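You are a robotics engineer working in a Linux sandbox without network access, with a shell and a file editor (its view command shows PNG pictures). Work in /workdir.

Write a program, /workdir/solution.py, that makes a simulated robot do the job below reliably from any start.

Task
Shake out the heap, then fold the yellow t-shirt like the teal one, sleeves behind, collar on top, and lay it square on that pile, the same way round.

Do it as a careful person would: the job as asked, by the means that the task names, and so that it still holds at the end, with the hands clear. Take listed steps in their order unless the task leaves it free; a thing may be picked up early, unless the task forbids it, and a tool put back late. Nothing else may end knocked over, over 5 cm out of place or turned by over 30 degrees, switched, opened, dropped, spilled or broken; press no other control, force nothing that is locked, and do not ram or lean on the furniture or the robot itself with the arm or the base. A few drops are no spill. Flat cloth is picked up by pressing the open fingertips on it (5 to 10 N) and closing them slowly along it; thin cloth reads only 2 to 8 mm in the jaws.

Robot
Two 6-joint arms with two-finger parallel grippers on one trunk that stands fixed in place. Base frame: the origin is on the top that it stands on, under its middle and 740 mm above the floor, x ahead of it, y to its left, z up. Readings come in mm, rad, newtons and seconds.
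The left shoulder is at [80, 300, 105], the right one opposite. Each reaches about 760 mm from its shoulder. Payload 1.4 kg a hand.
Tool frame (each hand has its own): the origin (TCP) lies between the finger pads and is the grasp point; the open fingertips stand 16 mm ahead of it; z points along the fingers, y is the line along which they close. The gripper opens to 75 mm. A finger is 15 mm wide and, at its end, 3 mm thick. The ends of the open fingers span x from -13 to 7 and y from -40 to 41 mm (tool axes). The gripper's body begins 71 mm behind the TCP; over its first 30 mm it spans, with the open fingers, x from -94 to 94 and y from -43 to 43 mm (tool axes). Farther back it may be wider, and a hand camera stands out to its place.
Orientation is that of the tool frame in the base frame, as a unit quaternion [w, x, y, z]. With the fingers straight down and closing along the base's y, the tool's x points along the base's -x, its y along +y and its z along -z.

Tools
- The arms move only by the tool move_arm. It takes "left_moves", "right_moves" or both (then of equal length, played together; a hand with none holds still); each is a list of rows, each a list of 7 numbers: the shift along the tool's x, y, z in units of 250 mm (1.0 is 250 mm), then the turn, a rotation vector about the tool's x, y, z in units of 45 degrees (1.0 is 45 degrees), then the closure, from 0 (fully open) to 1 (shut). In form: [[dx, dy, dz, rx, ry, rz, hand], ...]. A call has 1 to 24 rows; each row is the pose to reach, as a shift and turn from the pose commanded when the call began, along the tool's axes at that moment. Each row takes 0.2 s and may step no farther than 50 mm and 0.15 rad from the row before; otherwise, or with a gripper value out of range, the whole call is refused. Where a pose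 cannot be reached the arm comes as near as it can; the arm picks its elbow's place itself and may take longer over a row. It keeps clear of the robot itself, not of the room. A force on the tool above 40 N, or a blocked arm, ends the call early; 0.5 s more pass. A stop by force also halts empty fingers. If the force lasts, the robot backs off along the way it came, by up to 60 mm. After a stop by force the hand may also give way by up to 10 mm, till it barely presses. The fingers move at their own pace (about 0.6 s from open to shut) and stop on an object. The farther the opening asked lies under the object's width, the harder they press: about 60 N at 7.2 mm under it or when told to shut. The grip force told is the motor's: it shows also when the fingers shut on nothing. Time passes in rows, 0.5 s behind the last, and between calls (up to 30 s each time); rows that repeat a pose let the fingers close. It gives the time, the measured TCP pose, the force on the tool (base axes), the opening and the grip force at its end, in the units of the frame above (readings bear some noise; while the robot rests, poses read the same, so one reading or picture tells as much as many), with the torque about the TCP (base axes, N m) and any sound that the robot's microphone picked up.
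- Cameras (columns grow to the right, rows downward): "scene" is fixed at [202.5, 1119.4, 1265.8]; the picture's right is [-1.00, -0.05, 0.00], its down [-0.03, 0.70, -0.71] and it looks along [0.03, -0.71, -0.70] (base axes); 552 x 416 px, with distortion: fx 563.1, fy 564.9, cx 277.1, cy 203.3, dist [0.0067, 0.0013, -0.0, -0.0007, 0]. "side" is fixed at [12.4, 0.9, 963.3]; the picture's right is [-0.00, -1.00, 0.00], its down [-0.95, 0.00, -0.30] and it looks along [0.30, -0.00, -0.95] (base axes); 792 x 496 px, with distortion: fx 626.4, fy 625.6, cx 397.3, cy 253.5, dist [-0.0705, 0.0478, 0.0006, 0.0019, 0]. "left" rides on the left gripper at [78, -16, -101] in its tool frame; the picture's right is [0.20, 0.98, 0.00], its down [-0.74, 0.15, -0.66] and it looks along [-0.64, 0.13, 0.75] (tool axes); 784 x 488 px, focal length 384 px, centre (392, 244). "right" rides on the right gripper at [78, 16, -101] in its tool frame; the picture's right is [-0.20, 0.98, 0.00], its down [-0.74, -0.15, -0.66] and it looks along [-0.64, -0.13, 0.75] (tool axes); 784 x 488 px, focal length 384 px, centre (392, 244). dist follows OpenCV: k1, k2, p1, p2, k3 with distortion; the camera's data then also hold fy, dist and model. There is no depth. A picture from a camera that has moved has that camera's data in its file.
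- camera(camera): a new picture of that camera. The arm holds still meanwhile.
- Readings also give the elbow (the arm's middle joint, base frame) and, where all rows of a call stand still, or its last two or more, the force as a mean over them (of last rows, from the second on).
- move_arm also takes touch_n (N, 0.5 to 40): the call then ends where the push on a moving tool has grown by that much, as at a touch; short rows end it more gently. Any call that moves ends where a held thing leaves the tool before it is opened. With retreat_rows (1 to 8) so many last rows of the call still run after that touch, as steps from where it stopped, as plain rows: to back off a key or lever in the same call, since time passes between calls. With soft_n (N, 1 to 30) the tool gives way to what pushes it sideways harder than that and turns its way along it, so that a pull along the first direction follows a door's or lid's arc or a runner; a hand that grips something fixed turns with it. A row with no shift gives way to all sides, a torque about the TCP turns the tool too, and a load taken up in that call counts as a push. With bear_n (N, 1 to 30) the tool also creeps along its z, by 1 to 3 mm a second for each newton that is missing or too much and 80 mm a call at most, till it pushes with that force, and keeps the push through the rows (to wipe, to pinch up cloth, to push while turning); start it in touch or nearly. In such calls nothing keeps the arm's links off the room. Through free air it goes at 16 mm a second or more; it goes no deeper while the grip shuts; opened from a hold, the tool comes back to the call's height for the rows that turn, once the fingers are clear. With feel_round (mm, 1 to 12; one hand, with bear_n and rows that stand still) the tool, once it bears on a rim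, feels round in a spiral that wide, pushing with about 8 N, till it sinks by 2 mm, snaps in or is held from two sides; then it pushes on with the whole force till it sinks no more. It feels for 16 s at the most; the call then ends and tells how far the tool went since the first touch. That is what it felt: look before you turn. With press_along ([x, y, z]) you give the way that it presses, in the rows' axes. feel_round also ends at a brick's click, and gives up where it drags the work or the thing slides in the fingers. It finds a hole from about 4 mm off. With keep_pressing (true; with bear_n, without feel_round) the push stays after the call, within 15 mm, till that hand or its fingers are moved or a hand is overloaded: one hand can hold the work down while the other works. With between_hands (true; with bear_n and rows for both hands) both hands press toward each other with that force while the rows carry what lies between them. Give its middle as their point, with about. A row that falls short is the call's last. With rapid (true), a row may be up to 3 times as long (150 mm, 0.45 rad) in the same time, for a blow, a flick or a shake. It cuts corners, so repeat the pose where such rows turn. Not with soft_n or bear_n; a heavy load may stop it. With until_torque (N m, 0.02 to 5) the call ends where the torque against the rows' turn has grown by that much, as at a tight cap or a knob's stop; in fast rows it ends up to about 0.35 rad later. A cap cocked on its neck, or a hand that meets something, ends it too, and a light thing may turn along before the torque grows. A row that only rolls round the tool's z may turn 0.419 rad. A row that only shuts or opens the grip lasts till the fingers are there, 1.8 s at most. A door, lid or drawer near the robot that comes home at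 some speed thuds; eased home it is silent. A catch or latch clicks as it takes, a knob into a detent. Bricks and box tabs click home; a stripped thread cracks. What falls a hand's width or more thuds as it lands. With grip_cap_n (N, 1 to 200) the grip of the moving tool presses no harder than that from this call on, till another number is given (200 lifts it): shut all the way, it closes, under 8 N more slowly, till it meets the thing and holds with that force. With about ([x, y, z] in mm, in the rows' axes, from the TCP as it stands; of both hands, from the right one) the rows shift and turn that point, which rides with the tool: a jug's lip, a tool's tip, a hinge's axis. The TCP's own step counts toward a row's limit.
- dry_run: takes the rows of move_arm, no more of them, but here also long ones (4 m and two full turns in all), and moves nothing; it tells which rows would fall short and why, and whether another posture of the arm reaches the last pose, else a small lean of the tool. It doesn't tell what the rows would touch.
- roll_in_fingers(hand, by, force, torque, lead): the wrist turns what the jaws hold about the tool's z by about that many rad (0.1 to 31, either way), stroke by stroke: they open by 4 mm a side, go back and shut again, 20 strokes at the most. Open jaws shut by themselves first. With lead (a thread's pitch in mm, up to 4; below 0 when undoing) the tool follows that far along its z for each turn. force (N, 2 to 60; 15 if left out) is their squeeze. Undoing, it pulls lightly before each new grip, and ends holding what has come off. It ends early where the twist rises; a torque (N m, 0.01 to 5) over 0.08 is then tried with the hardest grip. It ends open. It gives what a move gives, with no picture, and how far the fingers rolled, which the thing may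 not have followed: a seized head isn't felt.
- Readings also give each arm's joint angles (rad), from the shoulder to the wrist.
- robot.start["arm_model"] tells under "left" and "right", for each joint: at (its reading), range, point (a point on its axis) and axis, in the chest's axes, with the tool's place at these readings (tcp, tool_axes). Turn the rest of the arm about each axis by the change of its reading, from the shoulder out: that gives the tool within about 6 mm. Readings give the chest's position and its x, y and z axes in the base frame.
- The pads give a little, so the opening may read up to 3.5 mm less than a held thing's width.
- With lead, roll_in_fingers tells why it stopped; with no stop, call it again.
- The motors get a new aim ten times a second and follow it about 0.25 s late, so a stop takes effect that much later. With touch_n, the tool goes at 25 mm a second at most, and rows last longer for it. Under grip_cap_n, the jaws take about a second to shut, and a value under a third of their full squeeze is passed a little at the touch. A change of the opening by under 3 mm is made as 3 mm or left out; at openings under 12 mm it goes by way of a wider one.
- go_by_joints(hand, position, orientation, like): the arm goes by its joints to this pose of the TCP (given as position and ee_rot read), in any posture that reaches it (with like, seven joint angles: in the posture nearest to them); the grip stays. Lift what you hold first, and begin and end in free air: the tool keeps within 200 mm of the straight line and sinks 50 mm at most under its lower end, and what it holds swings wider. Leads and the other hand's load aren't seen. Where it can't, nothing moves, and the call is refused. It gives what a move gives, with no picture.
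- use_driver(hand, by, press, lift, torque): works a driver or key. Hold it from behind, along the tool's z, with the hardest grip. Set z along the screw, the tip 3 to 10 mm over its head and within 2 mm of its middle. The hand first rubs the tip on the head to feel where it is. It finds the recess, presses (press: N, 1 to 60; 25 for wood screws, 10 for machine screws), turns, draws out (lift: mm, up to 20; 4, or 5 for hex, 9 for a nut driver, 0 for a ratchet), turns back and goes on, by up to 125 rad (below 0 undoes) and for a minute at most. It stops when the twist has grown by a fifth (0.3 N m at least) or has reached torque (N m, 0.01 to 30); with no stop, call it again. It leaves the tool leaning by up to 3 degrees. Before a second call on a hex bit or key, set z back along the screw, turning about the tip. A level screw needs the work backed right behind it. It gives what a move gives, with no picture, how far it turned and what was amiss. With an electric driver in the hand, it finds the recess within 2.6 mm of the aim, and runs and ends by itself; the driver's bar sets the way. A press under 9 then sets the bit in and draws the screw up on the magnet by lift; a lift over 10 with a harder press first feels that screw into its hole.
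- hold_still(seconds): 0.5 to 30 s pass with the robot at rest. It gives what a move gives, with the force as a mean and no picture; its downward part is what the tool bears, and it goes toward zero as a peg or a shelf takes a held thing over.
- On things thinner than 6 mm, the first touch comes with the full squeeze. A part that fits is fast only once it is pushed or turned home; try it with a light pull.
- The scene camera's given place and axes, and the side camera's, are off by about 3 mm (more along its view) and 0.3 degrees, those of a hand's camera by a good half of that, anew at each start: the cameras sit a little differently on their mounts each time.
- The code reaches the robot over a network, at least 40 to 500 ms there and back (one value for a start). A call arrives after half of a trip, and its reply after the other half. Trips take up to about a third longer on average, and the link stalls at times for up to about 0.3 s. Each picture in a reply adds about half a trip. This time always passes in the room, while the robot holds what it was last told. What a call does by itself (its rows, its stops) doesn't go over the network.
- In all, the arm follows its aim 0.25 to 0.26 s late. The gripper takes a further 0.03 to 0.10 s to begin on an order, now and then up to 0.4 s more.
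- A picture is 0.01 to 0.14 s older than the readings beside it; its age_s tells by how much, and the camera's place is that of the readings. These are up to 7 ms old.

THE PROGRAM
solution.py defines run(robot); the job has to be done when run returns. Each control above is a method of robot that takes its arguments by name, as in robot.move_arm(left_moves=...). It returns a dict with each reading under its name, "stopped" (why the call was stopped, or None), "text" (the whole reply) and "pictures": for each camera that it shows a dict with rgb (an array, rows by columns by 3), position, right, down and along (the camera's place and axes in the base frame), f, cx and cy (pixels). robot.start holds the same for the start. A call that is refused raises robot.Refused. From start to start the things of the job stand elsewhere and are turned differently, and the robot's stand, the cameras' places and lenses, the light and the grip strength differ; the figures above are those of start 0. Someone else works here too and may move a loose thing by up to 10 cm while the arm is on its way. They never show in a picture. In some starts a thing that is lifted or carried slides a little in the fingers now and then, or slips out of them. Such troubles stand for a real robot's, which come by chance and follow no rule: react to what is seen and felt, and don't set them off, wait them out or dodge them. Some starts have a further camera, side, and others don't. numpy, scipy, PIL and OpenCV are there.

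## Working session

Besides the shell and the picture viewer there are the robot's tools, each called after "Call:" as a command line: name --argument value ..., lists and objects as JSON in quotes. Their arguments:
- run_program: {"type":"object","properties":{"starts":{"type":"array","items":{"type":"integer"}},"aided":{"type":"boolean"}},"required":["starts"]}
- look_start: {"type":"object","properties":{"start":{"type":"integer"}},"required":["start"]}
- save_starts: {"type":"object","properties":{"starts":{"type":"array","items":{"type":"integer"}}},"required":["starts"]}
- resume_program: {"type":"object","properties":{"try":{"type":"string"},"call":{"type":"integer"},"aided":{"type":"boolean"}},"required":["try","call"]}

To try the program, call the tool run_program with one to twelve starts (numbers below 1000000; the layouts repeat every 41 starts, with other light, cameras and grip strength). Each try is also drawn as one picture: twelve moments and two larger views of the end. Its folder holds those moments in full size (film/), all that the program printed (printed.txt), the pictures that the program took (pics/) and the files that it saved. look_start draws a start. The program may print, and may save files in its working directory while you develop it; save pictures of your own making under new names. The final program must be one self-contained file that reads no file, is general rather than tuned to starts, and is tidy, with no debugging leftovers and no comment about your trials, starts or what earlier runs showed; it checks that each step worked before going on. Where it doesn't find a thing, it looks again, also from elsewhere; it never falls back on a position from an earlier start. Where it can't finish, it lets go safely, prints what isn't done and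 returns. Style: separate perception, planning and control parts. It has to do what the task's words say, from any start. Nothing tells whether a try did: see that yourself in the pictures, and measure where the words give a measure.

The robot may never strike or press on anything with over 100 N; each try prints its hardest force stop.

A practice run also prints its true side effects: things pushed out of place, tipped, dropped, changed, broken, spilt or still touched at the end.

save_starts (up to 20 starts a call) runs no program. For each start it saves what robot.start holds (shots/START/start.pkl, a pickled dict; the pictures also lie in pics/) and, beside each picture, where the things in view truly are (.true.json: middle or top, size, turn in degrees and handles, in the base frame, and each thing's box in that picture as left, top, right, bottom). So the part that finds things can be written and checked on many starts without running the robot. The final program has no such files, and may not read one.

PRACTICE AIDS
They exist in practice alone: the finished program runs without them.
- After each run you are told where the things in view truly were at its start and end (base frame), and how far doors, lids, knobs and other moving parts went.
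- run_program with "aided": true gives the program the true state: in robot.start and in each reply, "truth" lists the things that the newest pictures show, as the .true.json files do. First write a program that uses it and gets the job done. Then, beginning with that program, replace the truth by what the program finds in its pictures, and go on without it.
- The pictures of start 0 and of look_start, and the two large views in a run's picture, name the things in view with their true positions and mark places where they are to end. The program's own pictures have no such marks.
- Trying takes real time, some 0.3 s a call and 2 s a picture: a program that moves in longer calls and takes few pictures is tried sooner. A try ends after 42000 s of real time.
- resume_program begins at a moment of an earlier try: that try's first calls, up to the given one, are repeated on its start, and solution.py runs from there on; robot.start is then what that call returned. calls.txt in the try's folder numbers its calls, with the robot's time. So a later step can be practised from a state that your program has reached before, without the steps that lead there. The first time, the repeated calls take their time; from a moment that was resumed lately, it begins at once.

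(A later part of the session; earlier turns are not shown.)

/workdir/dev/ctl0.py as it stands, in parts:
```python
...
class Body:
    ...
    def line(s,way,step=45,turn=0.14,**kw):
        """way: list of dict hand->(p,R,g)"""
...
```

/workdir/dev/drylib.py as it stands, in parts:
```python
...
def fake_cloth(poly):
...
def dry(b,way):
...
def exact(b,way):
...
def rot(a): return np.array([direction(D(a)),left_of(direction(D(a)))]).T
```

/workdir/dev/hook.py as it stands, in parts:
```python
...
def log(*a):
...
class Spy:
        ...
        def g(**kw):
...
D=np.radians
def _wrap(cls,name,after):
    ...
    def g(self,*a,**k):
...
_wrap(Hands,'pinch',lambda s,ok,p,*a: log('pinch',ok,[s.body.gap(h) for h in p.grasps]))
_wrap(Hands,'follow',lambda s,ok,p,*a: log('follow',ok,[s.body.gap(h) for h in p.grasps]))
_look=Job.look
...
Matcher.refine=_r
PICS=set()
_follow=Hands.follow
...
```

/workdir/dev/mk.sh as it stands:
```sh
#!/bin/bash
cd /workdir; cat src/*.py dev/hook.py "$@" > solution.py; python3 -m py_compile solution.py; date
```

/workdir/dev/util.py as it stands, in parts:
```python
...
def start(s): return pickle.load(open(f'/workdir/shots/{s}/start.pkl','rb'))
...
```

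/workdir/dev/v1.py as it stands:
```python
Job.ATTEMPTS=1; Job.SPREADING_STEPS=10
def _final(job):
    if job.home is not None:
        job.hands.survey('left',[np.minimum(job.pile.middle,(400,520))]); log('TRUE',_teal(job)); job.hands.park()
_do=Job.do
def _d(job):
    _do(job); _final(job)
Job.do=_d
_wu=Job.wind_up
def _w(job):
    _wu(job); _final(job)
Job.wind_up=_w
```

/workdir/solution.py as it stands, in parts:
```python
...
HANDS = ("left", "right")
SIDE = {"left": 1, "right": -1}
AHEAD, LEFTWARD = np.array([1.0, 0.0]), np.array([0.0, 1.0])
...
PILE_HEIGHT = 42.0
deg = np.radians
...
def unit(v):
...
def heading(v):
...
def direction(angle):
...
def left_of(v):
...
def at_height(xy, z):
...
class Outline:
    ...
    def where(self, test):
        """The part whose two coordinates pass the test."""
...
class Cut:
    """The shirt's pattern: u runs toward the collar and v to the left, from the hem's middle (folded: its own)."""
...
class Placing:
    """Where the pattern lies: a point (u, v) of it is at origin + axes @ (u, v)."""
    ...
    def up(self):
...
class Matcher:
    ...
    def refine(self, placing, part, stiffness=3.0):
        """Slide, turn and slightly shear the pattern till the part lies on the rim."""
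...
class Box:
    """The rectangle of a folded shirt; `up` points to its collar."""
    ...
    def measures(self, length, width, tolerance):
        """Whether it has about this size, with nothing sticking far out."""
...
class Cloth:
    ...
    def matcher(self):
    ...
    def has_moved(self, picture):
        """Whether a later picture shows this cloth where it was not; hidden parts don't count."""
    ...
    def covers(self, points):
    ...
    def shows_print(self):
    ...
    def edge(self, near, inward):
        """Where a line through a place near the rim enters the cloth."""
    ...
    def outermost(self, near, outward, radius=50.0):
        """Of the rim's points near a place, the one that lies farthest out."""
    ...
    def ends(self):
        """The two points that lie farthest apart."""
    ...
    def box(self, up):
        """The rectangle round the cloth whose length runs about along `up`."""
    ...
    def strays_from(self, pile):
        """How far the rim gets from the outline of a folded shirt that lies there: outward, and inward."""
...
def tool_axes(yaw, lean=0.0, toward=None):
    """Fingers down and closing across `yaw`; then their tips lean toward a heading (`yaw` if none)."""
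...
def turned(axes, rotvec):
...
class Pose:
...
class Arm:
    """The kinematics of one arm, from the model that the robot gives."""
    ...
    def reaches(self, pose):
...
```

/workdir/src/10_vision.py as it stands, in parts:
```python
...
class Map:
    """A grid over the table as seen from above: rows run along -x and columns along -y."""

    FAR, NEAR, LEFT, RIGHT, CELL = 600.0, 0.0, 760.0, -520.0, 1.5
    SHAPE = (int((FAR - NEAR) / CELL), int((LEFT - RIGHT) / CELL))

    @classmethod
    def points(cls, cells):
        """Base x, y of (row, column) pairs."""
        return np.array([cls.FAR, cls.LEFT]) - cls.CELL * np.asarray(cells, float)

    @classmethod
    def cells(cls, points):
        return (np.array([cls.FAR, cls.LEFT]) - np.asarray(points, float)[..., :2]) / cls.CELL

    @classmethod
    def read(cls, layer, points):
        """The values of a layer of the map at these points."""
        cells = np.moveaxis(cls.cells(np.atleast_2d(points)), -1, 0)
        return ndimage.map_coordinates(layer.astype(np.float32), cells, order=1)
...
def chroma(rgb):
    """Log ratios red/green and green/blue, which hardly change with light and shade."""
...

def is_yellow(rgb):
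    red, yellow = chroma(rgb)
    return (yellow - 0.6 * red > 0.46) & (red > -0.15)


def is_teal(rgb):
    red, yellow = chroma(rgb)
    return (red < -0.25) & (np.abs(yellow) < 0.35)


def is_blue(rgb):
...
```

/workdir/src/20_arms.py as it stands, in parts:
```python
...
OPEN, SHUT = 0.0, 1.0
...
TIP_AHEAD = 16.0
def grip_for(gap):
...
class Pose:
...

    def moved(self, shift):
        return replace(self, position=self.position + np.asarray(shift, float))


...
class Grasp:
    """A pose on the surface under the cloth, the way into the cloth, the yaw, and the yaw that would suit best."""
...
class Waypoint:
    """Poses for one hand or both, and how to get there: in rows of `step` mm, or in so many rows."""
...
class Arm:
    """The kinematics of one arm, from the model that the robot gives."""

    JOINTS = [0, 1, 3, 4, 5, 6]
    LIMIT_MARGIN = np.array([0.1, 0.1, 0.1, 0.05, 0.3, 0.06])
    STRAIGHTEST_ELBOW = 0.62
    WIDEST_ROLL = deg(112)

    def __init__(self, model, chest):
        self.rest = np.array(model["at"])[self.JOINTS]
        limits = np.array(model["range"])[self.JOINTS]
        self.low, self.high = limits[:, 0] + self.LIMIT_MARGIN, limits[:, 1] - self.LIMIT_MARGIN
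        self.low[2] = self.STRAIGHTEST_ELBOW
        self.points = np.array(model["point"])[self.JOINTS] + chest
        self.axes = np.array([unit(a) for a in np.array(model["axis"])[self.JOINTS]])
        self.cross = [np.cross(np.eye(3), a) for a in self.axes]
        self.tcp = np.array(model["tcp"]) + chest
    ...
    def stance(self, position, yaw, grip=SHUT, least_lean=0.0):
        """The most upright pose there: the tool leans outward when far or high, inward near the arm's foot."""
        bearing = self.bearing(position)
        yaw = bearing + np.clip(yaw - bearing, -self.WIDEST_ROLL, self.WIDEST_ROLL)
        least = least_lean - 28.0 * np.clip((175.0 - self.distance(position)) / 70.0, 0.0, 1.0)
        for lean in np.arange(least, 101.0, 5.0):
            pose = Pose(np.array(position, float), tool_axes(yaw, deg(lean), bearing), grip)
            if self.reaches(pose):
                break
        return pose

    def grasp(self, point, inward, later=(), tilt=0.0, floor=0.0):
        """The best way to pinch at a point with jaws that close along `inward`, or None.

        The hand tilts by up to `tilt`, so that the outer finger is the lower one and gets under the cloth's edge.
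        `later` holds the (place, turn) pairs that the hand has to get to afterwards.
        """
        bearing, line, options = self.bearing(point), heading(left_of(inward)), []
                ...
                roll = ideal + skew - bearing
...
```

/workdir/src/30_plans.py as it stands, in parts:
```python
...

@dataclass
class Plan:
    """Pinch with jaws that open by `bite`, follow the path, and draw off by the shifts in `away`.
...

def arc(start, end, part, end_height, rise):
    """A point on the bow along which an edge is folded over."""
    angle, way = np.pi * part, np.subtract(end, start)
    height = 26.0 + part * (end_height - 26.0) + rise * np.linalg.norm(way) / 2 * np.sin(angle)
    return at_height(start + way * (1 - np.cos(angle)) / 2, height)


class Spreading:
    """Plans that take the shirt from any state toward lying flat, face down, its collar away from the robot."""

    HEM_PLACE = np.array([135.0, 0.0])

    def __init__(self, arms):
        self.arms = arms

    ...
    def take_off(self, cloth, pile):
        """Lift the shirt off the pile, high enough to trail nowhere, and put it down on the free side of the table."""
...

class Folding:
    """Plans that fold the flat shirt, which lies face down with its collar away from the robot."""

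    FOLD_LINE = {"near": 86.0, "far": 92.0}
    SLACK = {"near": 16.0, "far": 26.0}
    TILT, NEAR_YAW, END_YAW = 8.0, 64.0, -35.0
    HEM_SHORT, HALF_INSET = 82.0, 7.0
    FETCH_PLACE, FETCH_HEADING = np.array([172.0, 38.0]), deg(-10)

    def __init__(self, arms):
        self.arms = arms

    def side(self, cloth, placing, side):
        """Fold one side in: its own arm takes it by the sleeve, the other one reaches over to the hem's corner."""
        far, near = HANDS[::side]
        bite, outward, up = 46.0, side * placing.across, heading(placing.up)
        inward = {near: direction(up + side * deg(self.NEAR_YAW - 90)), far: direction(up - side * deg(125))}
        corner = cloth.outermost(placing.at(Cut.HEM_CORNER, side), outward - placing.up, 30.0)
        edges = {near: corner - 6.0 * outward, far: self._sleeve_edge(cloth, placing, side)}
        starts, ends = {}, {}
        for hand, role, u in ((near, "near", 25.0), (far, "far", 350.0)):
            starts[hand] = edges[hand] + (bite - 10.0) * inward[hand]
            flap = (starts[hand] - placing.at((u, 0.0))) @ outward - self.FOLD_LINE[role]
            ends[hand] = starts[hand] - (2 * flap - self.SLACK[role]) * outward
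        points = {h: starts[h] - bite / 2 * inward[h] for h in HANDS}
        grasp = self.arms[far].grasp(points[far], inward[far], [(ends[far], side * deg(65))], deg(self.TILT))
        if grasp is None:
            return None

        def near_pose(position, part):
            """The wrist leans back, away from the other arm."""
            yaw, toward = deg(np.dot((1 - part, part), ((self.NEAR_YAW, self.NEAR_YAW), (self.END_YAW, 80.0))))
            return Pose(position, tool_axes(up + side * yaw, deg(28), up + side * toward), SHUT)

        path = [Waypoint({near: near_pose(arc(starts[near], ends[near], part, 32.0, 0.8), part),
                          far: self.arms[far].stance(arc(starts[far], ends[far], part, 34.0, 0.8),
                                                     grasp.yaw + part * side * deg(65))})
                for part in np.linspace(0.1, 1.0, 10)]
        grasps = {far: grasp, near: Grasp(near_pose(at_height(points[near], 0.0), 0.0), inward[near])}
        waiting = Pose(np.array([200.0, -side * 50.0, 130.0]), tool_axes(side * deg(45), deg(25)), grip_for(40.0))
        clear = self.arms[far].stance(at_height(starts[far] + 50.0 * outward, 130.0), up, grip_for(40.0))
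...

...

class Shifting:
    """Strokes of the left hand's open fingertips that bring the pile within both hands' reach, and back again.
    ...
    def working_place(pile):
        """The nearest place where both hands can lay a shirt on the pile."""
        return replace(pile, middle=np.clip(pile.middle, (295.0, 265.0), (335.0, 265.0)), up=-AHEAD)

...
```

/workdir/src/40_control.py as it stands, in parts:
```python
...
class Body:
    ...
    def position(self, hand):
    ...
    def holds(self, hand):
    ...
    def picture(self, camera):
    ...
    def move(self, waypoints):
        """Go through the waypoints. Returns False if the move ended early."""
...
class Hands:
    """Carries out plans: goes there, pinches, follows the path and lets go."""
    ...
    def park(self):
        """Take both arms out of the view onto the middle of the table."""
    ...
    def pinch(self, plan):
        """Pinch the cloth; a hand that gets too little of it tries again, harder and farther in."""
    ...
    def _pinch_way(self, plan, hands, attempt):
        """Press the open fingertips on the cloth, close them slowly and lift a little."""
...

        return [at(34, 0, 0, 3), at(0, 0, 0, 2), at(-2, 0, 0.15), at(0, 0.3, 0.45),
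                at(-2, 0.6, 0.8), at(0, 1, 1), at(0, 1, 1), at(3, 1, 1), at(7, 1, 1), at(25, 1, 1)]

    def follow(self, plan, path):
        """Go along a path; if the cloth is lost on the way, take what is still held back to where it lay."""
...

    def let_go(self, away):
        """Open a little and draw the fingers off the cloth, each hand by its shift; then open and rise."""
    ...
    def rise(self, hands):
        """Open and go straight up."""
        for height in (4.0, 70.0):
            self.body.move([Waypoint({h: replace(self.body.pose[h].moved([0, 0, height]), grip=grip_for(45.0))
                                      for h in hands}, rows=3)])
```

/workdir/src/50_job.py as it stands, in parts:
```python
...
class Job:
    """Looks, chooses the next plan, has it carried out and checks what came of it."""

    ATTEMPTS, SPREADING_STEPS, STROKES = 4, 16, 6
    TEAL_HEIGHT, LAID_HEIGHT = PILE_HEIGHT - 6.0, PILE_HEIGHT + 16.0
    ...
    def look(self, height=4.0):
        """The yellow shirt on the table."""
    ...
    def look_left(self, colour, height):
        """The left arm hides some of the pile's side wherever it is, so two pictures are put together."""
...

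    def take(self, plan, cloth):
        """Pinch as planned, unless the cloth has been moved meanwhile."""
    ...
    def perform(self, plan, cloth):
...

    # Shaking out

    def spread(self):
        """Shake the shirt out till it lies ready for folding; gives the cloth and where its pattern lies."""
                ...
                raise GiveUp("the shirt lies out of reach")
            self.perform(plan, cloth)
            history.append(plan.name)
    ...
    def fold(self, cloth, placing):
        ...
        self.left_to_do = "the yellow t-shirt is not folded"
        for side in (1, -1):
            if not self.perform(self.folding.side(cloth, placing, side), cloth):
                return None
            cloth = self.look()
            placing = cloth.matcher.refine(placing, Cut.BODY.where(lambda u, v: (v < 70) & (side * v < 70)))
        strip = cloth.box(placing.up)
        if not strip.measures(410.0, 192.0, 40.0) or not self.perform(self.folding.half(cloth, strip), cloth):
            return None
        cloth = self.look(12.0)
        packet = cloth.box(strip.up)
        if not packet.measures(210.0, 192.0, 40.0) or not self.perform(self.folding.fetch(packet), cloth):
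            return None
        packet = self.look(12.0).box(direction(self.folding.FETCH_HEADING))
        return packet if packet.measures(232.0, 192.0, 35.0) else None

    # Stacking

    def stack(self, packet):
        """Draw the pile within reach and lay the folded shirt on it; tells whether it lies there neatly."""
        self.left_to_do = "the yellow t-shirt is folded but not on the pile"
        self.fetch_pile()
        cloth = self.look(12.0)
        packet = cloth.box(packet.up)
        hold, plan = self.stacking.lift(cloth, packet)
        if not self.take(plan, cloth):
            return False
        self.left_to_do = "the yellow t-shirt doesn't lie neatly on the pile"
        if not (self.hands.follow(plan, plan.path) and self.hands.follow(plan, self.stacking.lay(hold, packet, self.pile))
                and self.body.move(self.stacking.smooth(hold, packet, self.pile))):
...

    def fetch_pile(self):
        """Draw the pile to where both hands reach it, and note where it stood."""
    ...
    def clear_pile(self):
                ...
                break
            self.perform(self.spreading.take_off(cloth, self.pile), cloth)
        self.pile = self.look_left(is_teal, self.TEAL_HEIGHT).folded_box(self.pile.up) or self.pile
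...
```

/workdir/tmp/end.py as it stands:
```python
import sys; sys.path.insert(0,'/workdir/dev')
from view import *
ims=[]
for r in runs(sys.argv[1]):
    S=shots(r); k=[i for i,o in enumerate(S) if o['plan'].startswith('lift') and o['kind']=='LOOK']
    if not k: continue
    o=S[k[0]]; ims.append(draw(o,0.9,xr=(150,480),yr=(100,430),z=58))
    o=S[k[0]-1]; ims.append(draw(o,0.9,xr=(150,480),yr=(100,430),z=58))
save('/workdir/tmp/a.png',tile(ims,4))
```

```bash
cd /workdir && ls runs | sed 's/_start.*//' | uniq -c | tr '\n' ' ' | tr -s ' '; echo; for n in 026 027 028 029 030 031 032 033 034 035 036 037 038 039 040; do r=$(ls -d runs/${n}_* | head -1); echo "$r: $(grep -E '^PLAN' $r/log.txt 2>/dev/null | awk '{printf "%s ", $2}')"; done; wc -l dev/e1[5-9].py dev/e2[0-3].py; cat tmp/laymap.py | head -40
```

```text
 1 002 1 005 8 006 8 007 12 008 12 009 6 010 1 011 1 012 1 013 1 014 1 015 1 016 1 017 1 018 1 019 12 020 1 021 1 022 12 023 1 024 1 025 1 026 1 027 1 028 1 029 1 030 1 031 1 032 1 033 1 034 1 035 1 036 1 037 12 038 6 039 1 040 12 041 12 042 5 043 12 044 12 045 1 046 12 047 
runs/026_start25: side side half lift 
runs/027_start25: hem sleeve sleeve 
runs/028_start25: 
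runs/029_start25: hem sleeve sleeve 
runs/030_start25: 
runs/031_start25: 
runs/032_start25: side side half fetch lift 
runs/033_start25: lift lift 
runs/034_start25: 
runs/035_start25: fetch lift 
runs/036_start25: half fetch lift 
runs/037_start25: 
runs/038_start0: 
runs/039_start13: 
runs/040_start25: 
  14 dev/e15.py
  19 dev/e16.py
  31 dev/e17.py
  10 dev/e18.py
  14 dev/e19.py
  18 dev/e20.py
  16 dev/e21.py
  22 dev/e22.py
  13 dev/e23.py
 157 total
import sys,pickle; sys.path[:0]=['/workdir','/workdir/dev']
import os; os.chdir('/workdir/tmp')
from solution import *
st=pickle.load(open('/workdir/shots/0/start.pkl','rb')); chest=np.array(st['chest position'])
arms={h:Arm(st['arm_model'][h],chest) for h in HANDS}
S=Stacking(arms); hold=Hold(172.,{'left':78.,'right':-78.})
packet=Box(np.array([290.,25.]),direction(deg(-10)),232,191)
for x in (270,295,320,345):
    print('x',x)
    for y in (240,270,300,330,360):
        row=[]
        for h in (-25,-15,-5,5,15,25,32):
            pile=Box(np.array([x,y],float),-direction(deg(h)),229,189)
            way=S.lay(hold,packet,pile)[2:]+S.smooth(hold,packet,pile)[1:4]
            e={k:np.max([arms[k].nearest(w.poses[k])[2] for w in way],0) for k in HANDS}
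            row.append(f"{h:3d}:L{e['left'][0]:2.0f}/{np.degrees(e['left'][1]):2.0f} R{e['right'][0]:2.0f}/{np.degrees(e['right'][1]):2.0f}")
        print(y,' |'.join(row))
```

```bash
cd /workdir && cat > tmp/void.py <<'EOF'
import sys,pickle; sys.path[:0]=['/workdir','/workdir/dev']
import os; os.chdir('/workdir/tmp')
from solution import *
st=pickle.load(open('/workdir/shots/0/start.pkl','rb')); chest=np.array(st['chest position'])
arms={h:Arm(st['arm_model'][h],chest) for h in HANDS}
def sbs(hand,pos,apart=28,up=AHEAD,yaw=-1,leans=range(0,80,5)):
    axes=tool_axes(heading(up)+yaw*SIDE[hand]*deg(90),deg(apart),heading(up)-SIDE[hand]*np.pi/2)
    for lean in leans:
        if arms[hand].reaches(Pose(np.array(pos,float),turned(axes,-deg(lean)*at_height(left_of(up),0)))): return lean
    return -1
for hand,yaw,ys in (('left',-1,(72,132,172,222,287,337)),('left',1,(287,337)),('right',-1,(-72,-12,28,78,143,193))):
  print(hand,yaw)
  for y in ys:
    print(f'{y:4d}',' | '.join(f'z{z}:'+' '.join(f'{sbs(hand,(x,y,z),yaw=yaw):2d}' for x in (220,260,300,340,420,460,500,540)) for z in (75,170,230,280)))
EOF
python3 tmp/void.py
```

```text
left -1
  72 z75: 0  0  0  0  0  0  0  5 | z170: 0  0  0  0  0  5 10 20 | z230: 0  0  0  0 10 15 20 30 | z280: 5 10 10 15 20 25 30 40
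 132 z75: 0  0  0  0  0  0  0  5 | z170: 0  0  0  0  0  5 10 15 | z230: 0  0  0  5 10 15 15 25 | z280:15 15 15 15 20 20 25 35
 172 z75: 0  0  0  0  0  0  0  0 | z170: 0  0  0  0  0  5 10 15 | z230: 5  5  5  5 10 15 15 25 | z280:20 15 15 15 20 25 25 35
 222 z75: 0  0  0  0  0  0  0  0 | z170: 0  0  0  0  0  5 10 15 | z230:15 15 10 10 15 15 20 25 | z280:25 25 20 20 20 25 25 30
 287 z75: 0  0  0  0  0  0  0  5 | z170:20 10  5  5  5 10 10 15 | z230:-1 25 20 20 20 20 20 25 | z280:-1 40 30 30 25 30 30 35
 337 z75:-1  0  0  0  0  0  0  5 | z170:-1 -1 15 10 10 15 15 20 | z230:-1 -1 -1 25 20 25 25 30 | z280:-1 -1 -1 35 30 30 35 35
left 1
 287 z75: 0  0  0  0  0  0  0  5 | z170:25 10  5  5  5 10 10 15 | z230:-1 30 20 20 15 20 20 25 | z280:-1 50 35 30 25 30 30 35
 337 z75: 0  0  0  0  0  0  0 10 | z170:40 15 10 10 10 15 15 20 | z230:-1 45 30 25 25 25 25 30 | z280:-1 -1 45 35 30 35 35 40
right -1
 -72 z75: 0  0  0  0  0  0  0  5 | z170: 0  0  0  0  0  5 10 20 | z230: 0  0  0  0 10 15 20 30 | z280: 5 10 10 15 20 25 30 40
 -12 z75: 0  0  0  0  0  0  0 10 | z170: 0  0  0  0  0  5 15 25 | z230: 0  0  0  0 10 20 25 35 | z280: 5 10 10 15 25 30 35 45
  28 z75: 0  0  0  0  0  0  5 15 | z170: 0  0  0  0  5 15 20 30 | z230: 0  0  0  5 15 25 30 40 | z280: 5 10 15 15 30 35 40 50
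  78 z75: 0  0  0  0  0  5 15 25 | z170: 0  0  0  0 15 20 30 35 | z230: 0  0  5 10 25 35 40 45 | z280:15 15 20 25 40 45 50 55
 143 z75: 0  0  0  0 10 20 30 40 | z170: 0  0  5 15 30 35 40 50 | z230:10 20 25 30 40 45 50 60 | z280:35 35 40 40 50 55 60 70
 193 z75: 0  0  0 10 25 35 40 50 | z170:10 15 25 30 40 50 55 65 | z230:35 40 40 45 55 60 65 70 | z280:50 50 55 55 65 70 75 -1
```

```bash
cd /workdir && cp -r src old/src_047 && python3 - <<'EOF'
import re
def sub(path,old,new,count=1):
    s=open(path).read(); assert old in s,(path,old); open(path,'w').write(s.replace(old,new) if count==0 else s.replace(old,new,count))
def between(path,a,b,new):
    s=open(path).read(); i=s.index(a); j=s.index(b,i); open(path,'w').write(s[:i]+new+s[j:])

# perception: the print belongs to the shirt
between('src/10_vision.py','def is_yellow(rgb):','def is_teal','''def is_yellow(rgb):
    """The yellow shirt, with its blue print."""
    red, yellow = chroma(rgb)
    return (yellow - 0.6 * red > 0.46) & (red > -0.15) | ndimage.binary_dilation(is_blue(rgb), iterations=2)


''')
sub('src/20_arms.py','''    def moved(self, shift):''','''    @classmethod
    def of_tips(cls, tips, axes, grip=SHUT):
        """The pose that has the middle of the fingertips there."""
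        return cls(np.asarray(tips, float) - TIP_AHEAD * axes[:, 2], axes, grip)

    def moved(self, shift):''')
sub('src/20_arms.py','''    def grasp(self, point, inward, later''','''    def first_reached(self, poses):
        """The first of these poses that the arm reaches, else the last."""
        for pose in poses:
            if self.reaches(pose):
                break
        return pose

    def abreast(self, side, tips, up, tilt=0.0, grip=SHUT):
        """A pose for hands that hold an edge side by side: the wrists lean apart, and back by at least `tilt`."""
        axes = tool_axes(heading(up) - side * deg(self.ABREAST_YAW), deg(28), heading(up) - side * np.pi / 2)
        return self.first_reached(Pose.of_tips(tips, turned(axes, -lean * at_height(left_of(up), 0.0)), grip)
                                  for lean in np.arange(tilt, deg(60), deg(4)))

    def grasp(self, point, inward, later''')
sub('src/20_arms.py','''        for lean in np.arange(least, 101.0, 5.0):
            pose = Pose(np.array(position, float), tool_axes(yaw, deg(lean), bearing), grip)
            if self.reaches(pose):
                break
        return pose
''','''        return self.first_reached(Pose(np.array(position, float), tool_axes(yaw, deg(lean), bearing), grip)
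                                  for lean in np.arange(least, 101.0, 5.0))
''')
sub('src/20_arms.py','    WIDEST_ROLL = deg(112)\n','    WIDEST_ROLL = deg(112)\n    ABREAST_YAW = 96.0\n')

between('src/30_plans.py','@dataclass\nclass Hold:','def arc(','')
between('src/30_plans.py','def arc(','class Spreading','''def arc(start, end, part, end_height, rise):
    """A point on the bow along which the fingertips fold an edge over."""
    angle, way = np.pi * part, np.subtract(end, start)
    height = 10.0 + part * (end_height - 10.0) + rise * np.linalg.norm(way) / 2 * np.sin(angle)
    return at_height(start + way * (1 - np.cos(angle)) / 2, height)


def on_table(pose):
    """A grasp's pose has its TCP at the height of the surface."""
    return replace(pose, position=at_height(pose.position, 0.0))


''')
sub('src/30_plans.py','np.array([135.0, 0.0])','np.array([138.0, -8.0])')
between('src/30_plans.py','class Folding:','class Shifting:','''class Folding:
    """Plans that fold the flat shirt, which lies face down with its collar away from the robot."""

    FOLD_LINE, HALF_TILT, HEM_SHORT = 91.0, deg(6), 84.0
    FETCH_PLACE = np.array([185.0, -50.0])

    def __init__(self, arms):
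        self.arms = arms

    def _mirrored(self, placing, side, point, slack):
        """Where a point of the cloth comes to lie when that side is folded in."""
        outward = side * placing.across
        return point - (2 * ((point - placing.origin) @ outward - self.FOLD_LINE) - slack) * outward

    def side(self, cloth, placing, side):
        """Two plans that fold one side in, or none.

        The other side's arm reaches over to the hem's corner and lifts it out of the way of this side's arm,
        which takes the sleeve. Then both turn the edge over together.
        """
        own, other = HANDS[::side]
        corner, corner_at = self._corner(other, cloth, placing, side)
        sleeve, sleeve_at = self._sleeve(own, cloth, placing, side)
        if sleeve is None:
            return None
        away = -30.0 * side * placing.across
        waiting = Pose(np.array([200.0, -side * 50.0, 130.0]), tool_axes(side * deg(20), deg(15), side * deg(70)), 0.5)
        beside = self.arms[own].stance(at_height(sleeve.pose.position[:2] - 3 * away, 130.0), 0.0, 0.5)
        path = [Waypoint({other: corner_at(max(part, 0.3)), own: sleeve_at(part)}) for part in np.linspace(0.1, 1, 10)]
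        return (Plan("corner", {other: corner}, [Waypoint({other: corner_at(part)}) for part in (0.15, 0.3)], {}, 40.0, 20.0,
                     hover=70.0, approach=[Waypoint({other: waiting}, swing=True)]),
                Plan("sleeve", {own: sleeve}, path, {own: away, other: away}, 46.0, 23.0, hover=70.0,
                     approach=[Waypoint({own: beside}, swing=True)], retreat=[Waypoint({other: waiting, own: beside})]))

    def _corner(self, hand, cloth, placing, side):
        """The grasp across the side seam at the hem, and the poses of its fold, in which the hand tips over."""
        outward = side * placing.across
        corner = cloth.outermost(placing.at(Cut.HEM_CORNER, side), outward - placing.up, 30.0)
        start = cloth.edge(corner + 22.0 * placing.up, -outward) - 26.0 * outward
        end = self._mirrored(placing, side, start, 14.0)

        def leaning(tips, lean):
            return Pose.of_tips(tips, tool_axes(heading(placing.up), deg(lean), heading(outward)))

        def at(part):
            return leaning(arc(start, end, part, 19.0, 0.8), np.interp(part, (0.0, 0.3, 1.0), (0.0, 26.0, 40.0)))

        pose = self.arms[hand].first_reached(leaning(at_height(start + 20.0 * outward, 8.0), lean) for lean in range(-8, 12))
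        return Grasp(on_table(pose), -outward), at

    def _sleeve(self, hand, cloth, placing, side):
        """The grasp at the sleeve's top edge, and the poses of its fold, in which the hand turns with that edge."""
        arm, inward, turn = self.arms[hand], direction(heading(placing.up) - side * deg(125)), side * deg(65)
        start = self._sleeve_edge(cloth, placing, side) + 36.0 * inward
        end = self._mirrored(placing, side, start, 16.0)
        grasp = arm.grasp(start - 23.0 * inward, inward, [(end, turn)], deg(8))
        return grasp, lambda part: arm.stance(arc(start, end, part, 18.0, 0.8) + [0, 0, TIP_AHEAD], grasp.yaw + part * turn)

    @staticmethod
    def _sleeve_edge(cloth, placing, side):
        """A point of the top edge, as far out as the sleeve lies spread."""
        shoulder, cuff = placing.at(Cut.SHOULDER, side), placing.at(Cut.CUFF_TOP, side)
        along = unit(cuff - shoulder)
        inward = side * left_of(along)
        reach = next((d for d in (75.0, 60.0, 45.0, 30.0) if cloth.covers(shoulder + (d + 8) * along + 14 * inward)[0]), 0)
        return cloth.edge(shoulder + reach * along, inward)

    def half(self, cloth, strip):
        """Fold the hem up to the shoulders, holding it taut by both ends."""
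        starts, plan = edge_plan("half", self.arms, cloth, strip, 34.0, self.HALF_TILT, 1.0)
        span = (starts["left"] - starts["right"]) @ strip.across + 8.0

        def at(hand, part):
            end = strip.at(Cut.LENGTH - strip.length / 2 - self.HEM_SHORT, SIDE[hand] * span / 2)
            place = arc(starts[hand], end, part, 28.0, 0.7)
            place[:2] += strip.across * ((end - place[:2]) @ strip.across) * min(4 * part, 1.0)
            return self.arms[hand].abreast(SIDE[hand], place, strip.up, self.HALF_TILT)

        path = [Waypoint({hand: at(hand, part) for hand in HANDS}) for part in np.linspace(0.0, 1.0, 15)[1:]]
        return replace(plan, path=path, away={hand: 34.0 * strip.up for hand in HANDS},
                       retreat=[apart(self.arms, strip, strip.length / 2 - 80.0)])

    def fetch(self, packet):
        """Draw the folded shirt by its closed end off the table's edge and out of the pile's way."""
        arm, bite, tab = self.arms["right"], 46.0, 30.0
        start = packet.at(tab - packet.length / 2)
        grasp = arm.grasp(start - bite / 2 * packet.up, packet.up, tilt=deg(12))
        if grasp is None:
            return None
        end, yaw = self.FETCH_PLACE + tab * AHEAD, grasp.ideal_yaw - heading(packet.up)
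        path = [Waypoint({"right": arm.stance(at_height(place, height), yaw)}, step=30.0)
                for place, height in ((end + 80.0 * AHEAD, 32.0), (end, 26.0))]
        return Plan("fetch", {"right": grasp}, path, {"right": -30.0 * AHEAD}, bite, bite / 2, least_gap=2.0, hover=80.0)


def apart(arms, box, along):
    """Both hands abreast and well apart, above a place on a box's middle line."""
    return Waypoint({hand: arms[hand].abreast(side, at_height(box.at(along, side * 115.0), 115.0), box.up, grip=0.5)
                     for hand, side in SIDE.items()}, swing=True)


def edge_plan(name, arms, cloth, box, tab, tilt, least_gap):
    """The beginning of a plan that takes a box's near edge by both ends; gives also the points that are held."""
    bite, starts, grasps = tab + 13.0, {}, {}
    for hand, side in SIDE.items():
        near = cloth.edge(box.at(-box.length / 2, side * (box.width / 2 - 30.0)), box.up)
        rim = cloth.edge(near + 24.0 * box.up + side * 30.0 * box.across, -side * box.across)
        starts[hand] = rim + (tab - 24.0) * box.up - side * 18.0 * box.across
        pose = arms[hand].abreast(side, at_height(starts[hand] - bite / 2 * box.up, 0.0), box.up, tilt)
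        grasps[hand] = Grasp(on_table(pose), box.up)
    return starts, Plan(name, grasps, [], {}, bite, bite / 2, least_gap, 80.0, [apart(arms, box, 60.0 - box.length / 2)])


class Stacking:
    """The plan that lifts the folded shirt by its closed end and lays it on the pile, turned face up."""

    TAB, TILT, DRAG = 34.0, deg(11), 14.0

    def __init__(self, arms):
        self.arms = arms

    def lay(self, cloth, packet, pile):
        """The collar comes down just short of the pile and is drawn onto it, so that all lies taut."""
        starts, plan = edge_plan("lay", self.arms, cloth, packet, self.TAB, self.TILT, 2.0)
        across = {hand: (starts[hand] - packet.middle) @ packet.across + side * 3.0 for hand, side in SIDE.items()}
        length, forward = packet.length - self.TAB, -pile.up
        first, foot = packet.at(self.TAB - packet.length / 2), pile.at(packet.length / 2)

        def held(middle, up, height, tilt=self.TILT, gap=0.0, **pace):
            return Waypoint({hand: self.arms[hand].abreast(side, at_height(middle + across[hand] * left_of(up), height),
                                                           up, tilt, grip_for(gap)) for hand, side in SIDE.items()}, **pace)

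        clear = PILE_HEIGHT + length + 24.0
        path = [held(first + 15.0 * packet.up, packet.up, 60.0, step=30.0),
                held(first + 60.0 * packet.up, packet.up, 0.8 * length, step=30.0),
                held(first + 70.0 * packet.up, packet.up, clear, step=30.0),
                held(foot - self.DRAG * forward, forward, clear, step=30.0), held(foot - self.DRAG * forward, forward, clear, rows=3)]
        for along, height in ((0.0, 0.95), (0.2, 0.8), (0.6, 0.45), (0.85, 0.2), (1.0, 0.11)):
            path.append(held(foot + along * length * forward, forward, PILE_HEIGHT + height * length, step=20.0))
        stroke = [held(foot + (length + along) * forward, forward, PILE_HEIGHT + height, gap=gap, rows=rows)
                  for along, height, gap, rows in ((5, 20, 20, 2), (14, 22, 28, 1), (56, 20, 28, 4), (60, 90, 28, 3))]
        return replace(plan, path=path, retreat=stroke)


''')
sub('src/30_plans.py','np.clip(pile.middle, (295.0, 265.0), (335.0, 265.0))','np.array([365.0, 185.0])')

# control
between('src/40_control.py','    def follow(self, plan, path):','    def let_go','''    def follow(self, path):
        """Go along a path; tells whether its hands still hold the cloth at the end."""
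        return self.body.move(path) and all(self.body.holds(hand) for hand in path[-1].poses)

    def put_back(self, grasps):
        """Take what is still held back to where it lay, and let go."""
        held = {h: replace(grasp.pose.moved([0, 0, 40]), grip=SHUT) for h, grasp in grasps.items() if self.body.holds(h)}
        self.rise([hand for hand in grasps if hand not in held])
        if held:
            self.body.move([Waypoint(held)])
            self.let_go({hand: -24.0 * grasps[hand].inward for hand in held})

''')
sub('src/40_control.py','at(34, 0, 0, 3), at(0, 0, 0, 2)','at(36, 0, 0, 3), at(0, 0, 0, 5)')
sub('src/40_control.py','''        for height in (4.0, 70.0):
            self.body.move(''','''        for height in (4.0, 70.0) if hands else ():
            self.body.move(''')
between('src/50_job.py','    def take(self, plan, cloth):','    # Shaking out','''    def perform(self, cloth, *plans):
        """Carry out plans that hold the cloth together, unless it has been moved; tells whether all went well."""
        grasps = {}
        for plan in plans:
            if plan is None:
                return False
            grasps.update(plan.grasps)
            if not (self.hands.hover(plan) and not cloth.has_moved(self.body.picture(self.cameras[0]))
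                    and self.hands.pinch(plan) and self.hands.follow(plan.path)):
                self.hands.put_back(grasps)
                return False
        if plan.away:
            self.hands.let_go(plan.away)
        return self.body.move(plan.retreat)

''')
sub('src/50_job.py','self.perform(plan, cloth)','self.perform(cloth, plan)')
sub('src/50_job.py','self.perform(self.spreading.take_off(cloth, self.pile), cloth)','self.perform(cloth, self.spreading.take_off(cloth, self.pile))')
between('src/50_job.py','        for side in (1, -1):\n            if not self.perform(self.folding','    def fetch_pile','''        for side in (1, -1):
            if not self.perform(cloth, *self.folding.side(cloth, placing, side) or [None]):
                return None
            cloth = self.look()
            placing = cloth.matcher.refine(placing, Cut.BODY.where(lambda u, v: (v < 70) & (side * v < 70)))
        strip = cloth.box(placing.up)
        if not strip.measures(410.0, 192.0, 40.0) or not self.perform(cloth, self.folding.half(cloth, strip)):
            return None
        cloth = self.look(12.0)
        packet = cloth.box(strip.up)
        if not packet.measures(210.0, 192.0, 40.0) or not self.perform(cloth, self.folding.fetch(packet)):
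            return None
        packet = self.look(12.0).box(AHEAD)
        return packet if packet.measures(232.0, 192.0, 35.0) else None

    # Stacking

    def stack(self, packet):
        """Draw the pile within reach and lay the folded shirt on it; tells whether it lies there neatly."""
        self.left_to_do = "the yellow t-shirt is folded but not on the pile"
        self.fetch_pile()
        cloth = self.look(12.0)
        self.perform(cloth, self.stacking.lay(cloth, cloth.box(packet.up), self.pile))
        self.left_to_do = "the yellow t-shirt doesn't lie neatly on the pile"
        laid = self.look_left(is_yellow, self.LAID_HEIGHT)
        return laid.found and laid.shows_print() and max(laid.strays_from(self.pile)) < 24

''')
# hook
sub('dev/hook.py',"_wrap(Hands,'follow',lambda s,ok,p,*a: log('follow',ok,[s.body.gap(h) for h in p.grasps]))","_wrap(Hands,'follow',lambda s,ok,p,*a: log('follow',ok,[s.body.gap(h) for h in p[-1].poses]))")
between('dev/hook.py','PICS=set()','def _pb','''PICS=set(); _cur=[None]
_wrap(Hands,'hover',lambda s,ok,p: _cur.__setitem__(0,p.name))
_follow=Hands.follow
def _f(self,path):
    if _cur[0] in PICS:
        for h in path[-1].poses: self.body.picture(h)
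    if _cur[0]=='lay' and 'lay' in PICS:
        if not _follow(self,path[:5]): return False
        self.body.picture('scene'); path=path[5:]
    ok=_follow(self,path)
    if _cur[0] in PICS: self.body.picture('scene' if _cur[0]=='lay' else 'left')
    return ok
Hands.follow=_f

''')
EOF
cat > dev/e29.py <<'EOF'
def flat(x,y,a):
    p=Placing(np.array([x,y],float),rot(a)); return fake_cloth(p.at(Cut.WHOLE.points)),p
def boxed(x,y,a,L,W):
    b=Box(np.array([x,y],float)+L/2*direction(D(a)),direction(D(a)),L,W)
    return fake_cloth(np.array([b.at(i*L/2,j*W/2) for i,j in ((1,1),(1,-1),(-1,-1),(-1,1))])),b
def pinchway(H,plan):
    p=H._pinch_way(plan,list(plan.grasps),0)
    return plan.approach+[Waypoint({h:g.pose.moved([0,0,plan.hover]) for h,g in plan.grasps.items()}),p[2],p[5],p[-1]]
def rel(plan):
    last=plan.path[-1].poses
    return [Waypoint({h:last[h].moved(at_height(np.asarray(plan.away[h]),z)) for h in last}) for z in (4,75) if plan.away]+plan.retreat
def lean(g): return round(np.degrees(np.arccos(min(1,-g.pose.axes[2,2]))))
def run(robot):
    robot=Spy(robot); J=Job(robot); b=J.body; H=J.hands
    H.park()
    for side in (1,-1):
        for x in (120,140,160):
            out=[]
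            for y,a in ((-25,0),(0,0),(25,0),(0,7),(0,-7)):
                c,p=flat(x,y,a); P=J.folding.side(c,p,side)
                if P is None: out.append('None'); continue
                A,B=P; g=list(A.grasps.values())[0]
                out.append(f"{round(np.degrees(np.arcsin(g.pose.axes[1,2]))*-side)}:"+dry(b,pinchway(H,A)+A.path+pinchway(H,B)+B.path[1::2]+rel(B)))
            log('side',side,x,*out)
    c,s=boxed(140,0,0,415,186); exact(b,J.folding.half(c,s).approach)
    for yaw in (90,102):
      Arm.ABREAST_YAW=yaw
      for tilt in (0,6,11):
        Folding.HALF_TILT=D(tilt)
        for x in (115,130,145):
            out=[]
            for y,a in ((-25,0),(0,0),(25,0),(0,7),(0,-7)):
                c,s=boxed(x,y,a,415,186); P=J.folding.half(c,s); out.append(dry(b,pinchway(H,P)+P.path[1::2]+rel(P)))
            log('half',yaw,tilt,x,*out)
      for px,py,ph in ((365,185,0),(350,200,0),(380,170,0),(365,185,10),(365,185,-10),(345,215,0)):
        out=[]
        for x,y,a in ((185,-50,0),(170,-65,8),(170,-65,-8),(200,-35,0)):
            c,s=boxed(x,y,a,232,190); P=J.stacking.lay(c,s,Box(np.array([px,py],float),-direction(D(ph)),229,189)); out.append(dry(b,pinchway(H,P)+P.path+rel(P)))
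        log('lay',yaw,px,py,ph,*out)
EOF
cat src/*.py dev/hook.py dev/drylib.py dev/e29.py > solution.py; python3 dev/fake.py 19 | grep -v '^#' | head -20
```

```text
side 1 120 8:ok*r2 6:ok*r2 2:ok*r2 6:ok*r2 6:ok*r2
side 1 140 8:ok*r2 5:ok*r2 0:ok*r2 5:ok*r2 5:ok*r2
side 1 160 8:ok*r2 4:ok*r2 -1:ok*r2 4:ok*r2 4:ok*r2
side -1 120 2:ok*l2 6:ok*l2 8:ok*l2 6:ok*l2 6:ok*l2
side -1 140 1:ok*l2 5:ok*l2 8:ok*l2 5:ok*l2 5:ok*l2
side -1 160 -1:ok*l2 4:ok*l2 8:ok*l2 4:ok*l2 4:ok*l2
half 90 0 115 ok ok ok ok*r14 ok*l14
half 90 0 130 ok*l14 ok ok*r14 ok*r14 ok*l14
half 90 0 145 ok*l14 ok*l14 ok*l14 ok*r13 ok*l13
half 90 6 115 ok ok ok ok ok
half 90 6 130 ok ok ok ok*r14 ok*l14
half 90 6 145 ok ok ok ok*r14 ok*l14
half 90 11 115 ok ok ok ok ok
half 90 11 130 ok ok ok ok ok
half 90 11 145 ok ok ok ok ok
lay 90 365 185 0 ok ok ok ok
lay 90 350 200 0 ok*l9 ok*l9 ok*l9 ok*l9
lay 90 380 170 0 ok ok ok ok
lay 90 365 185 10 ok ok ok ok
lay 90 365 185 -10 ok*l9 ok*l9 ok*l9 ok*l9
```

Call:
run_program --starts '[3]' --aided true

```text
start 3: the program ran to its end; ended at 97 s after 175 calls; force stops 0; side effects: none; picture: runs/048_start3/film.png
truly, at the start (base frame, mm): yellow t-shirt middle [333.0, -221.0, 32.0], its own corners (two of the hem, then the upper outer ends) [[254.0, -225.0, 1.0], [326.0, -216.0, 1.0], [382.0, -319.0, 1.0], [278.0, -144.0, 1.0]], the middle of its top edge [417.0, -243.0, 5.0], 20% lying open; folded teal t-shirt middle [259.0, 434.0, 31.0], turned 96.0 degrees; folded red t-shirt middle [259.0, 427.0, 10.0], turned 94.0 degrees
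truly, at the end (base frame, mm): yellow t-shirt middle [333.0, -221.0, 32.0], its own corners (two of the hem, then the upper outer ends) [[254.0, -225.0, 1.0], [326.0, -216.0, 1.0], [382.0, -319.0, 1.0], [278.0, -144.0, 1.0]], the middle of its top edge [417.0, -243.0, 5.0], 20% lying open; folded teal t-shirt middle [259.0, 434.0, 31.0], turned 96.0 degrees; folded red t-shirt middle [259.0, 427.0, 10.0], turned 94.0 degrees
```

```bash
cd /workdir && grep -v '^#' runs/048_start3/log.txt
```

```text
side 1 120 8:ok*r2 6:ok*r2 2:ok*r2 6:ok*r2 6:ok*r2
side 1 140 8:ok*r2 5:ok*r2 0:ok*r2 5:ok*r2 5:ok*r2
side 1 160 8:ok*r2 4:ok*r2 -1:ok*r2 4:ok*r2 4:ok*r2
side -1 120 2:ok*l2 6:ok*l2 8:ok*l2 6:ok*l2 6:ok*l2
side -1 140 1:ok*l2 5:ok*l2 8:ok*l2 5:ok*l2 5:ok*l2
side -1 160 -1:ok*l2 4:ok*l2 8:ok*l2 4:ok*l2 4:ok*l2
half 90 0 115 r3,4B56 ok l3,4B55 l3,4B11*r14 r3,4B11*l14
half 90 0 130 ok*l14 ok ok*r14 l3B5*r14 r3B6*l14
half 90 0 145 ok*l14 ok*l14 ok*l14 ok*r13 ok*l13
half 90 6 115 r3,4,5B66 l3B4 l3,4,5B63 l3,4B10 r3,4B10
half 90 6 130 ok ok ok l3,4B7*r14 r3,4B7*l14
half 90 6 145 ok ok ok l3B3*r14 r3B3*l14
half 90 11 115 r2,3,4,5B4 l3,4B7 l3,4,5B69 l3,4B10 r3,4B10
half 90 11 130 r3B53 ok l3B49 l3,4B9 r3,4B9
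half 90 11 145 ok ok ok l3,4B6 r3,4B6
lay 90 365 185 0 ok ok r2,3,4,5B5 ok
lay 90 350 200 0 l9,10R7*l9 l9,10R7*l9 l9,10R8*l9 l9,10R6*l9
lay 90 380 170 0 ok ok r2,3,4,5B5 ok
lay 90 365 185 10 ok ok r2,3,4,5B5 ok
lay 90 365 185 -10 ok*l9 ok*l9 r2,3,4,5B5*l9 ok*l9
lay 90 345 215 0 l9,10R6*l9 l9,10R7*l9 l9,10R7*l9 l9,10R6*l9
half 102 0 115 ok ok ok l3B6*r14 r3B6*l14
half 102 0 130 ok ok ok ok*r14 ok*l14
half 102 0 145 ok*l14 ok*l14 ok*r14 ok*r13 ok*l13
half 102 6 115 ok ok ok l3,4B6 r3,4B6
half 102 6 130 ok ok ok ok ok
half 102 6 145 ok ok ok ok*r14 ok*l14
half 102 11 115 ok ok ok l3,4B4 r3,4B4
half 102 11 130 ok ok ok ok ok
half 102 11 145 ok ok ok ok ok
lay 102 365 185 0 ok ok ok ok
lay 102 350 200 0 l11R31*l9 l11R33*l9 l11R31*l9 l11R31*l9
lay 102 380 170 0 ok ok ok ok
lay 102 365 185 10 ok ok ok ok
lay 102 365 185 -10 ok*l9 ok*l9 ok*l9 ok*l9
lay 102 345 215 0 l9,10,11R38*l11 l9,10,11R42*l11 l9,10,11R42*l11 l9,10,11R40*l11
```

```bash
cd /workdir && sed -i 's/ABREAST_YAW = 96.0/ABREAST_YAW = 102.0/' src/20_arms.py && sed -i 's/np.array(\[365.0, 185.0\])/np.array([372.0, 176.0])/' src/30_plans.py && sed -i 's/ATTEMPTS, SPREADING_STEPS, STROKES = 4, 16, 6/ATTEMPTS, SPREADING_STEPS, STROKES = 4, 16, 9/' src/50_job.py && sed -i "s/Job.SPREADING_STEPS=10/Job.SPREADING_STEPS=8; PICS.update(['lay'])/" dev/v1.py && sed -i "s/startswith('lift')/startswith('lay')/" tmp/end.py && dev/mk.sh dev/v1.py; EXEC="Job.lies_ready=staticmethod(lambda c,p: True); Box.measures=lambda *a:True" python3 dev/fake.py 19 045_start19 45 | cut -c1-170 | grep -v '^#' | tr '\n' ';' | cut -c1-2500
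```

```text
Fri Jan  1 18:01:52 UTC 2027
Not done: the yellow t-shirt is folded but not on the pile (an arm finds no smooth way to its next place).;LOOK;fit BODY 0.81 [157.1, 16.4] -1;PLAN corner True {'right': ([184.0, 171.0], -1, 1)};pinch True [4];follow True [4];PLAN sleeve True {'left': ([514.0, 205.0], -36, 13)};pinch True [4];follow True [4, 4];LOOK;profile [156.5, 16.5] -2 [(161, -160), (161, -160), (163, -160), (237, -198), (184, -197)];PLAN corner True {'left': ([182.0, -139.0], -2, 7)};pinch True [4];follow True [4];PLAN sleeve True {'right': ([513.0, -189.0], 32, 13)};pinch True [4];follow True [4, 4];LOOK;profile [156.7, 31.4] -3 [(146, -175), (148, -173), (151, -172), (228, -209), (171, -211)];box mid [354.0, 3.0] up -0 L 396 W 347 over 77;PLAN half True {'left': ([168.0, 166.0], -104, 29), 'right': ([168.0, -132.0], 103, 29)};pinch True [4, 4];follow True [4, 4];LOOK;box mid [352.0, 3.0] up -0 L 393 W 344 over 76;PLAN fetch True {'right': ([163.0, 3.0], 90, 12)};pinch True [4];follow True [4];LOOK;box mid [352.0, 3.0] up -0 L 393 W 344 over 76;PILE;TRUE [('red', [218.0, 528.0], 19), ('teal', [216.0, 532.0], 22)];fit FOLDED 0.76 [227.0, 536.0] 25;fit FOLDED 0.76 [227.0, 536.0] 25;fit FOLDED 0.43 [231.6, 561.9] 114;fit FOLDED 0.43 [231.6, 561.9] 114;fit FOLDED 0.8 [220.2, 532.7] -157;fit FOLDED 0.8 [220.2, 532.7] -157;fit FOLDED 0.38 [234.3, 555.7] -69;fit FOLDED 0.4 [248.9, 520.1] -69;pile mid [220.0, 533.0] up -157 L 229 W 189 over 0;STROKE draw from (220, 533, 23) to (372, 176, 0) goal (372, 176, 0);PILE;TRUE [('red', [218.0, 528.0], 19), ('teal', [216.0, 532.0], 22)];fit FOLDED 0.8 [220.2, 532.7] -157;pile mid [220.0, 533.0] up -157 L 229 W 189 over 0;LOOK;box mid [352.0, 3.0] up -0 L 393 W 344 over 76;PLAN lay True {'left': ([167.0, 165.0], -105, 30),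 'right': ([165.0, -131.0], 105, 30)};pinch True [4, 4];BACK True mid [220.0, 533.0] up -157 L 229 W 189 over 0 mid [220.0, 533.0] up -157 L 229 W 189 over 0;TRUE [('red', [218.0, 528.0], 19), ('teal', [216.0, 532.0], 22)];;
```

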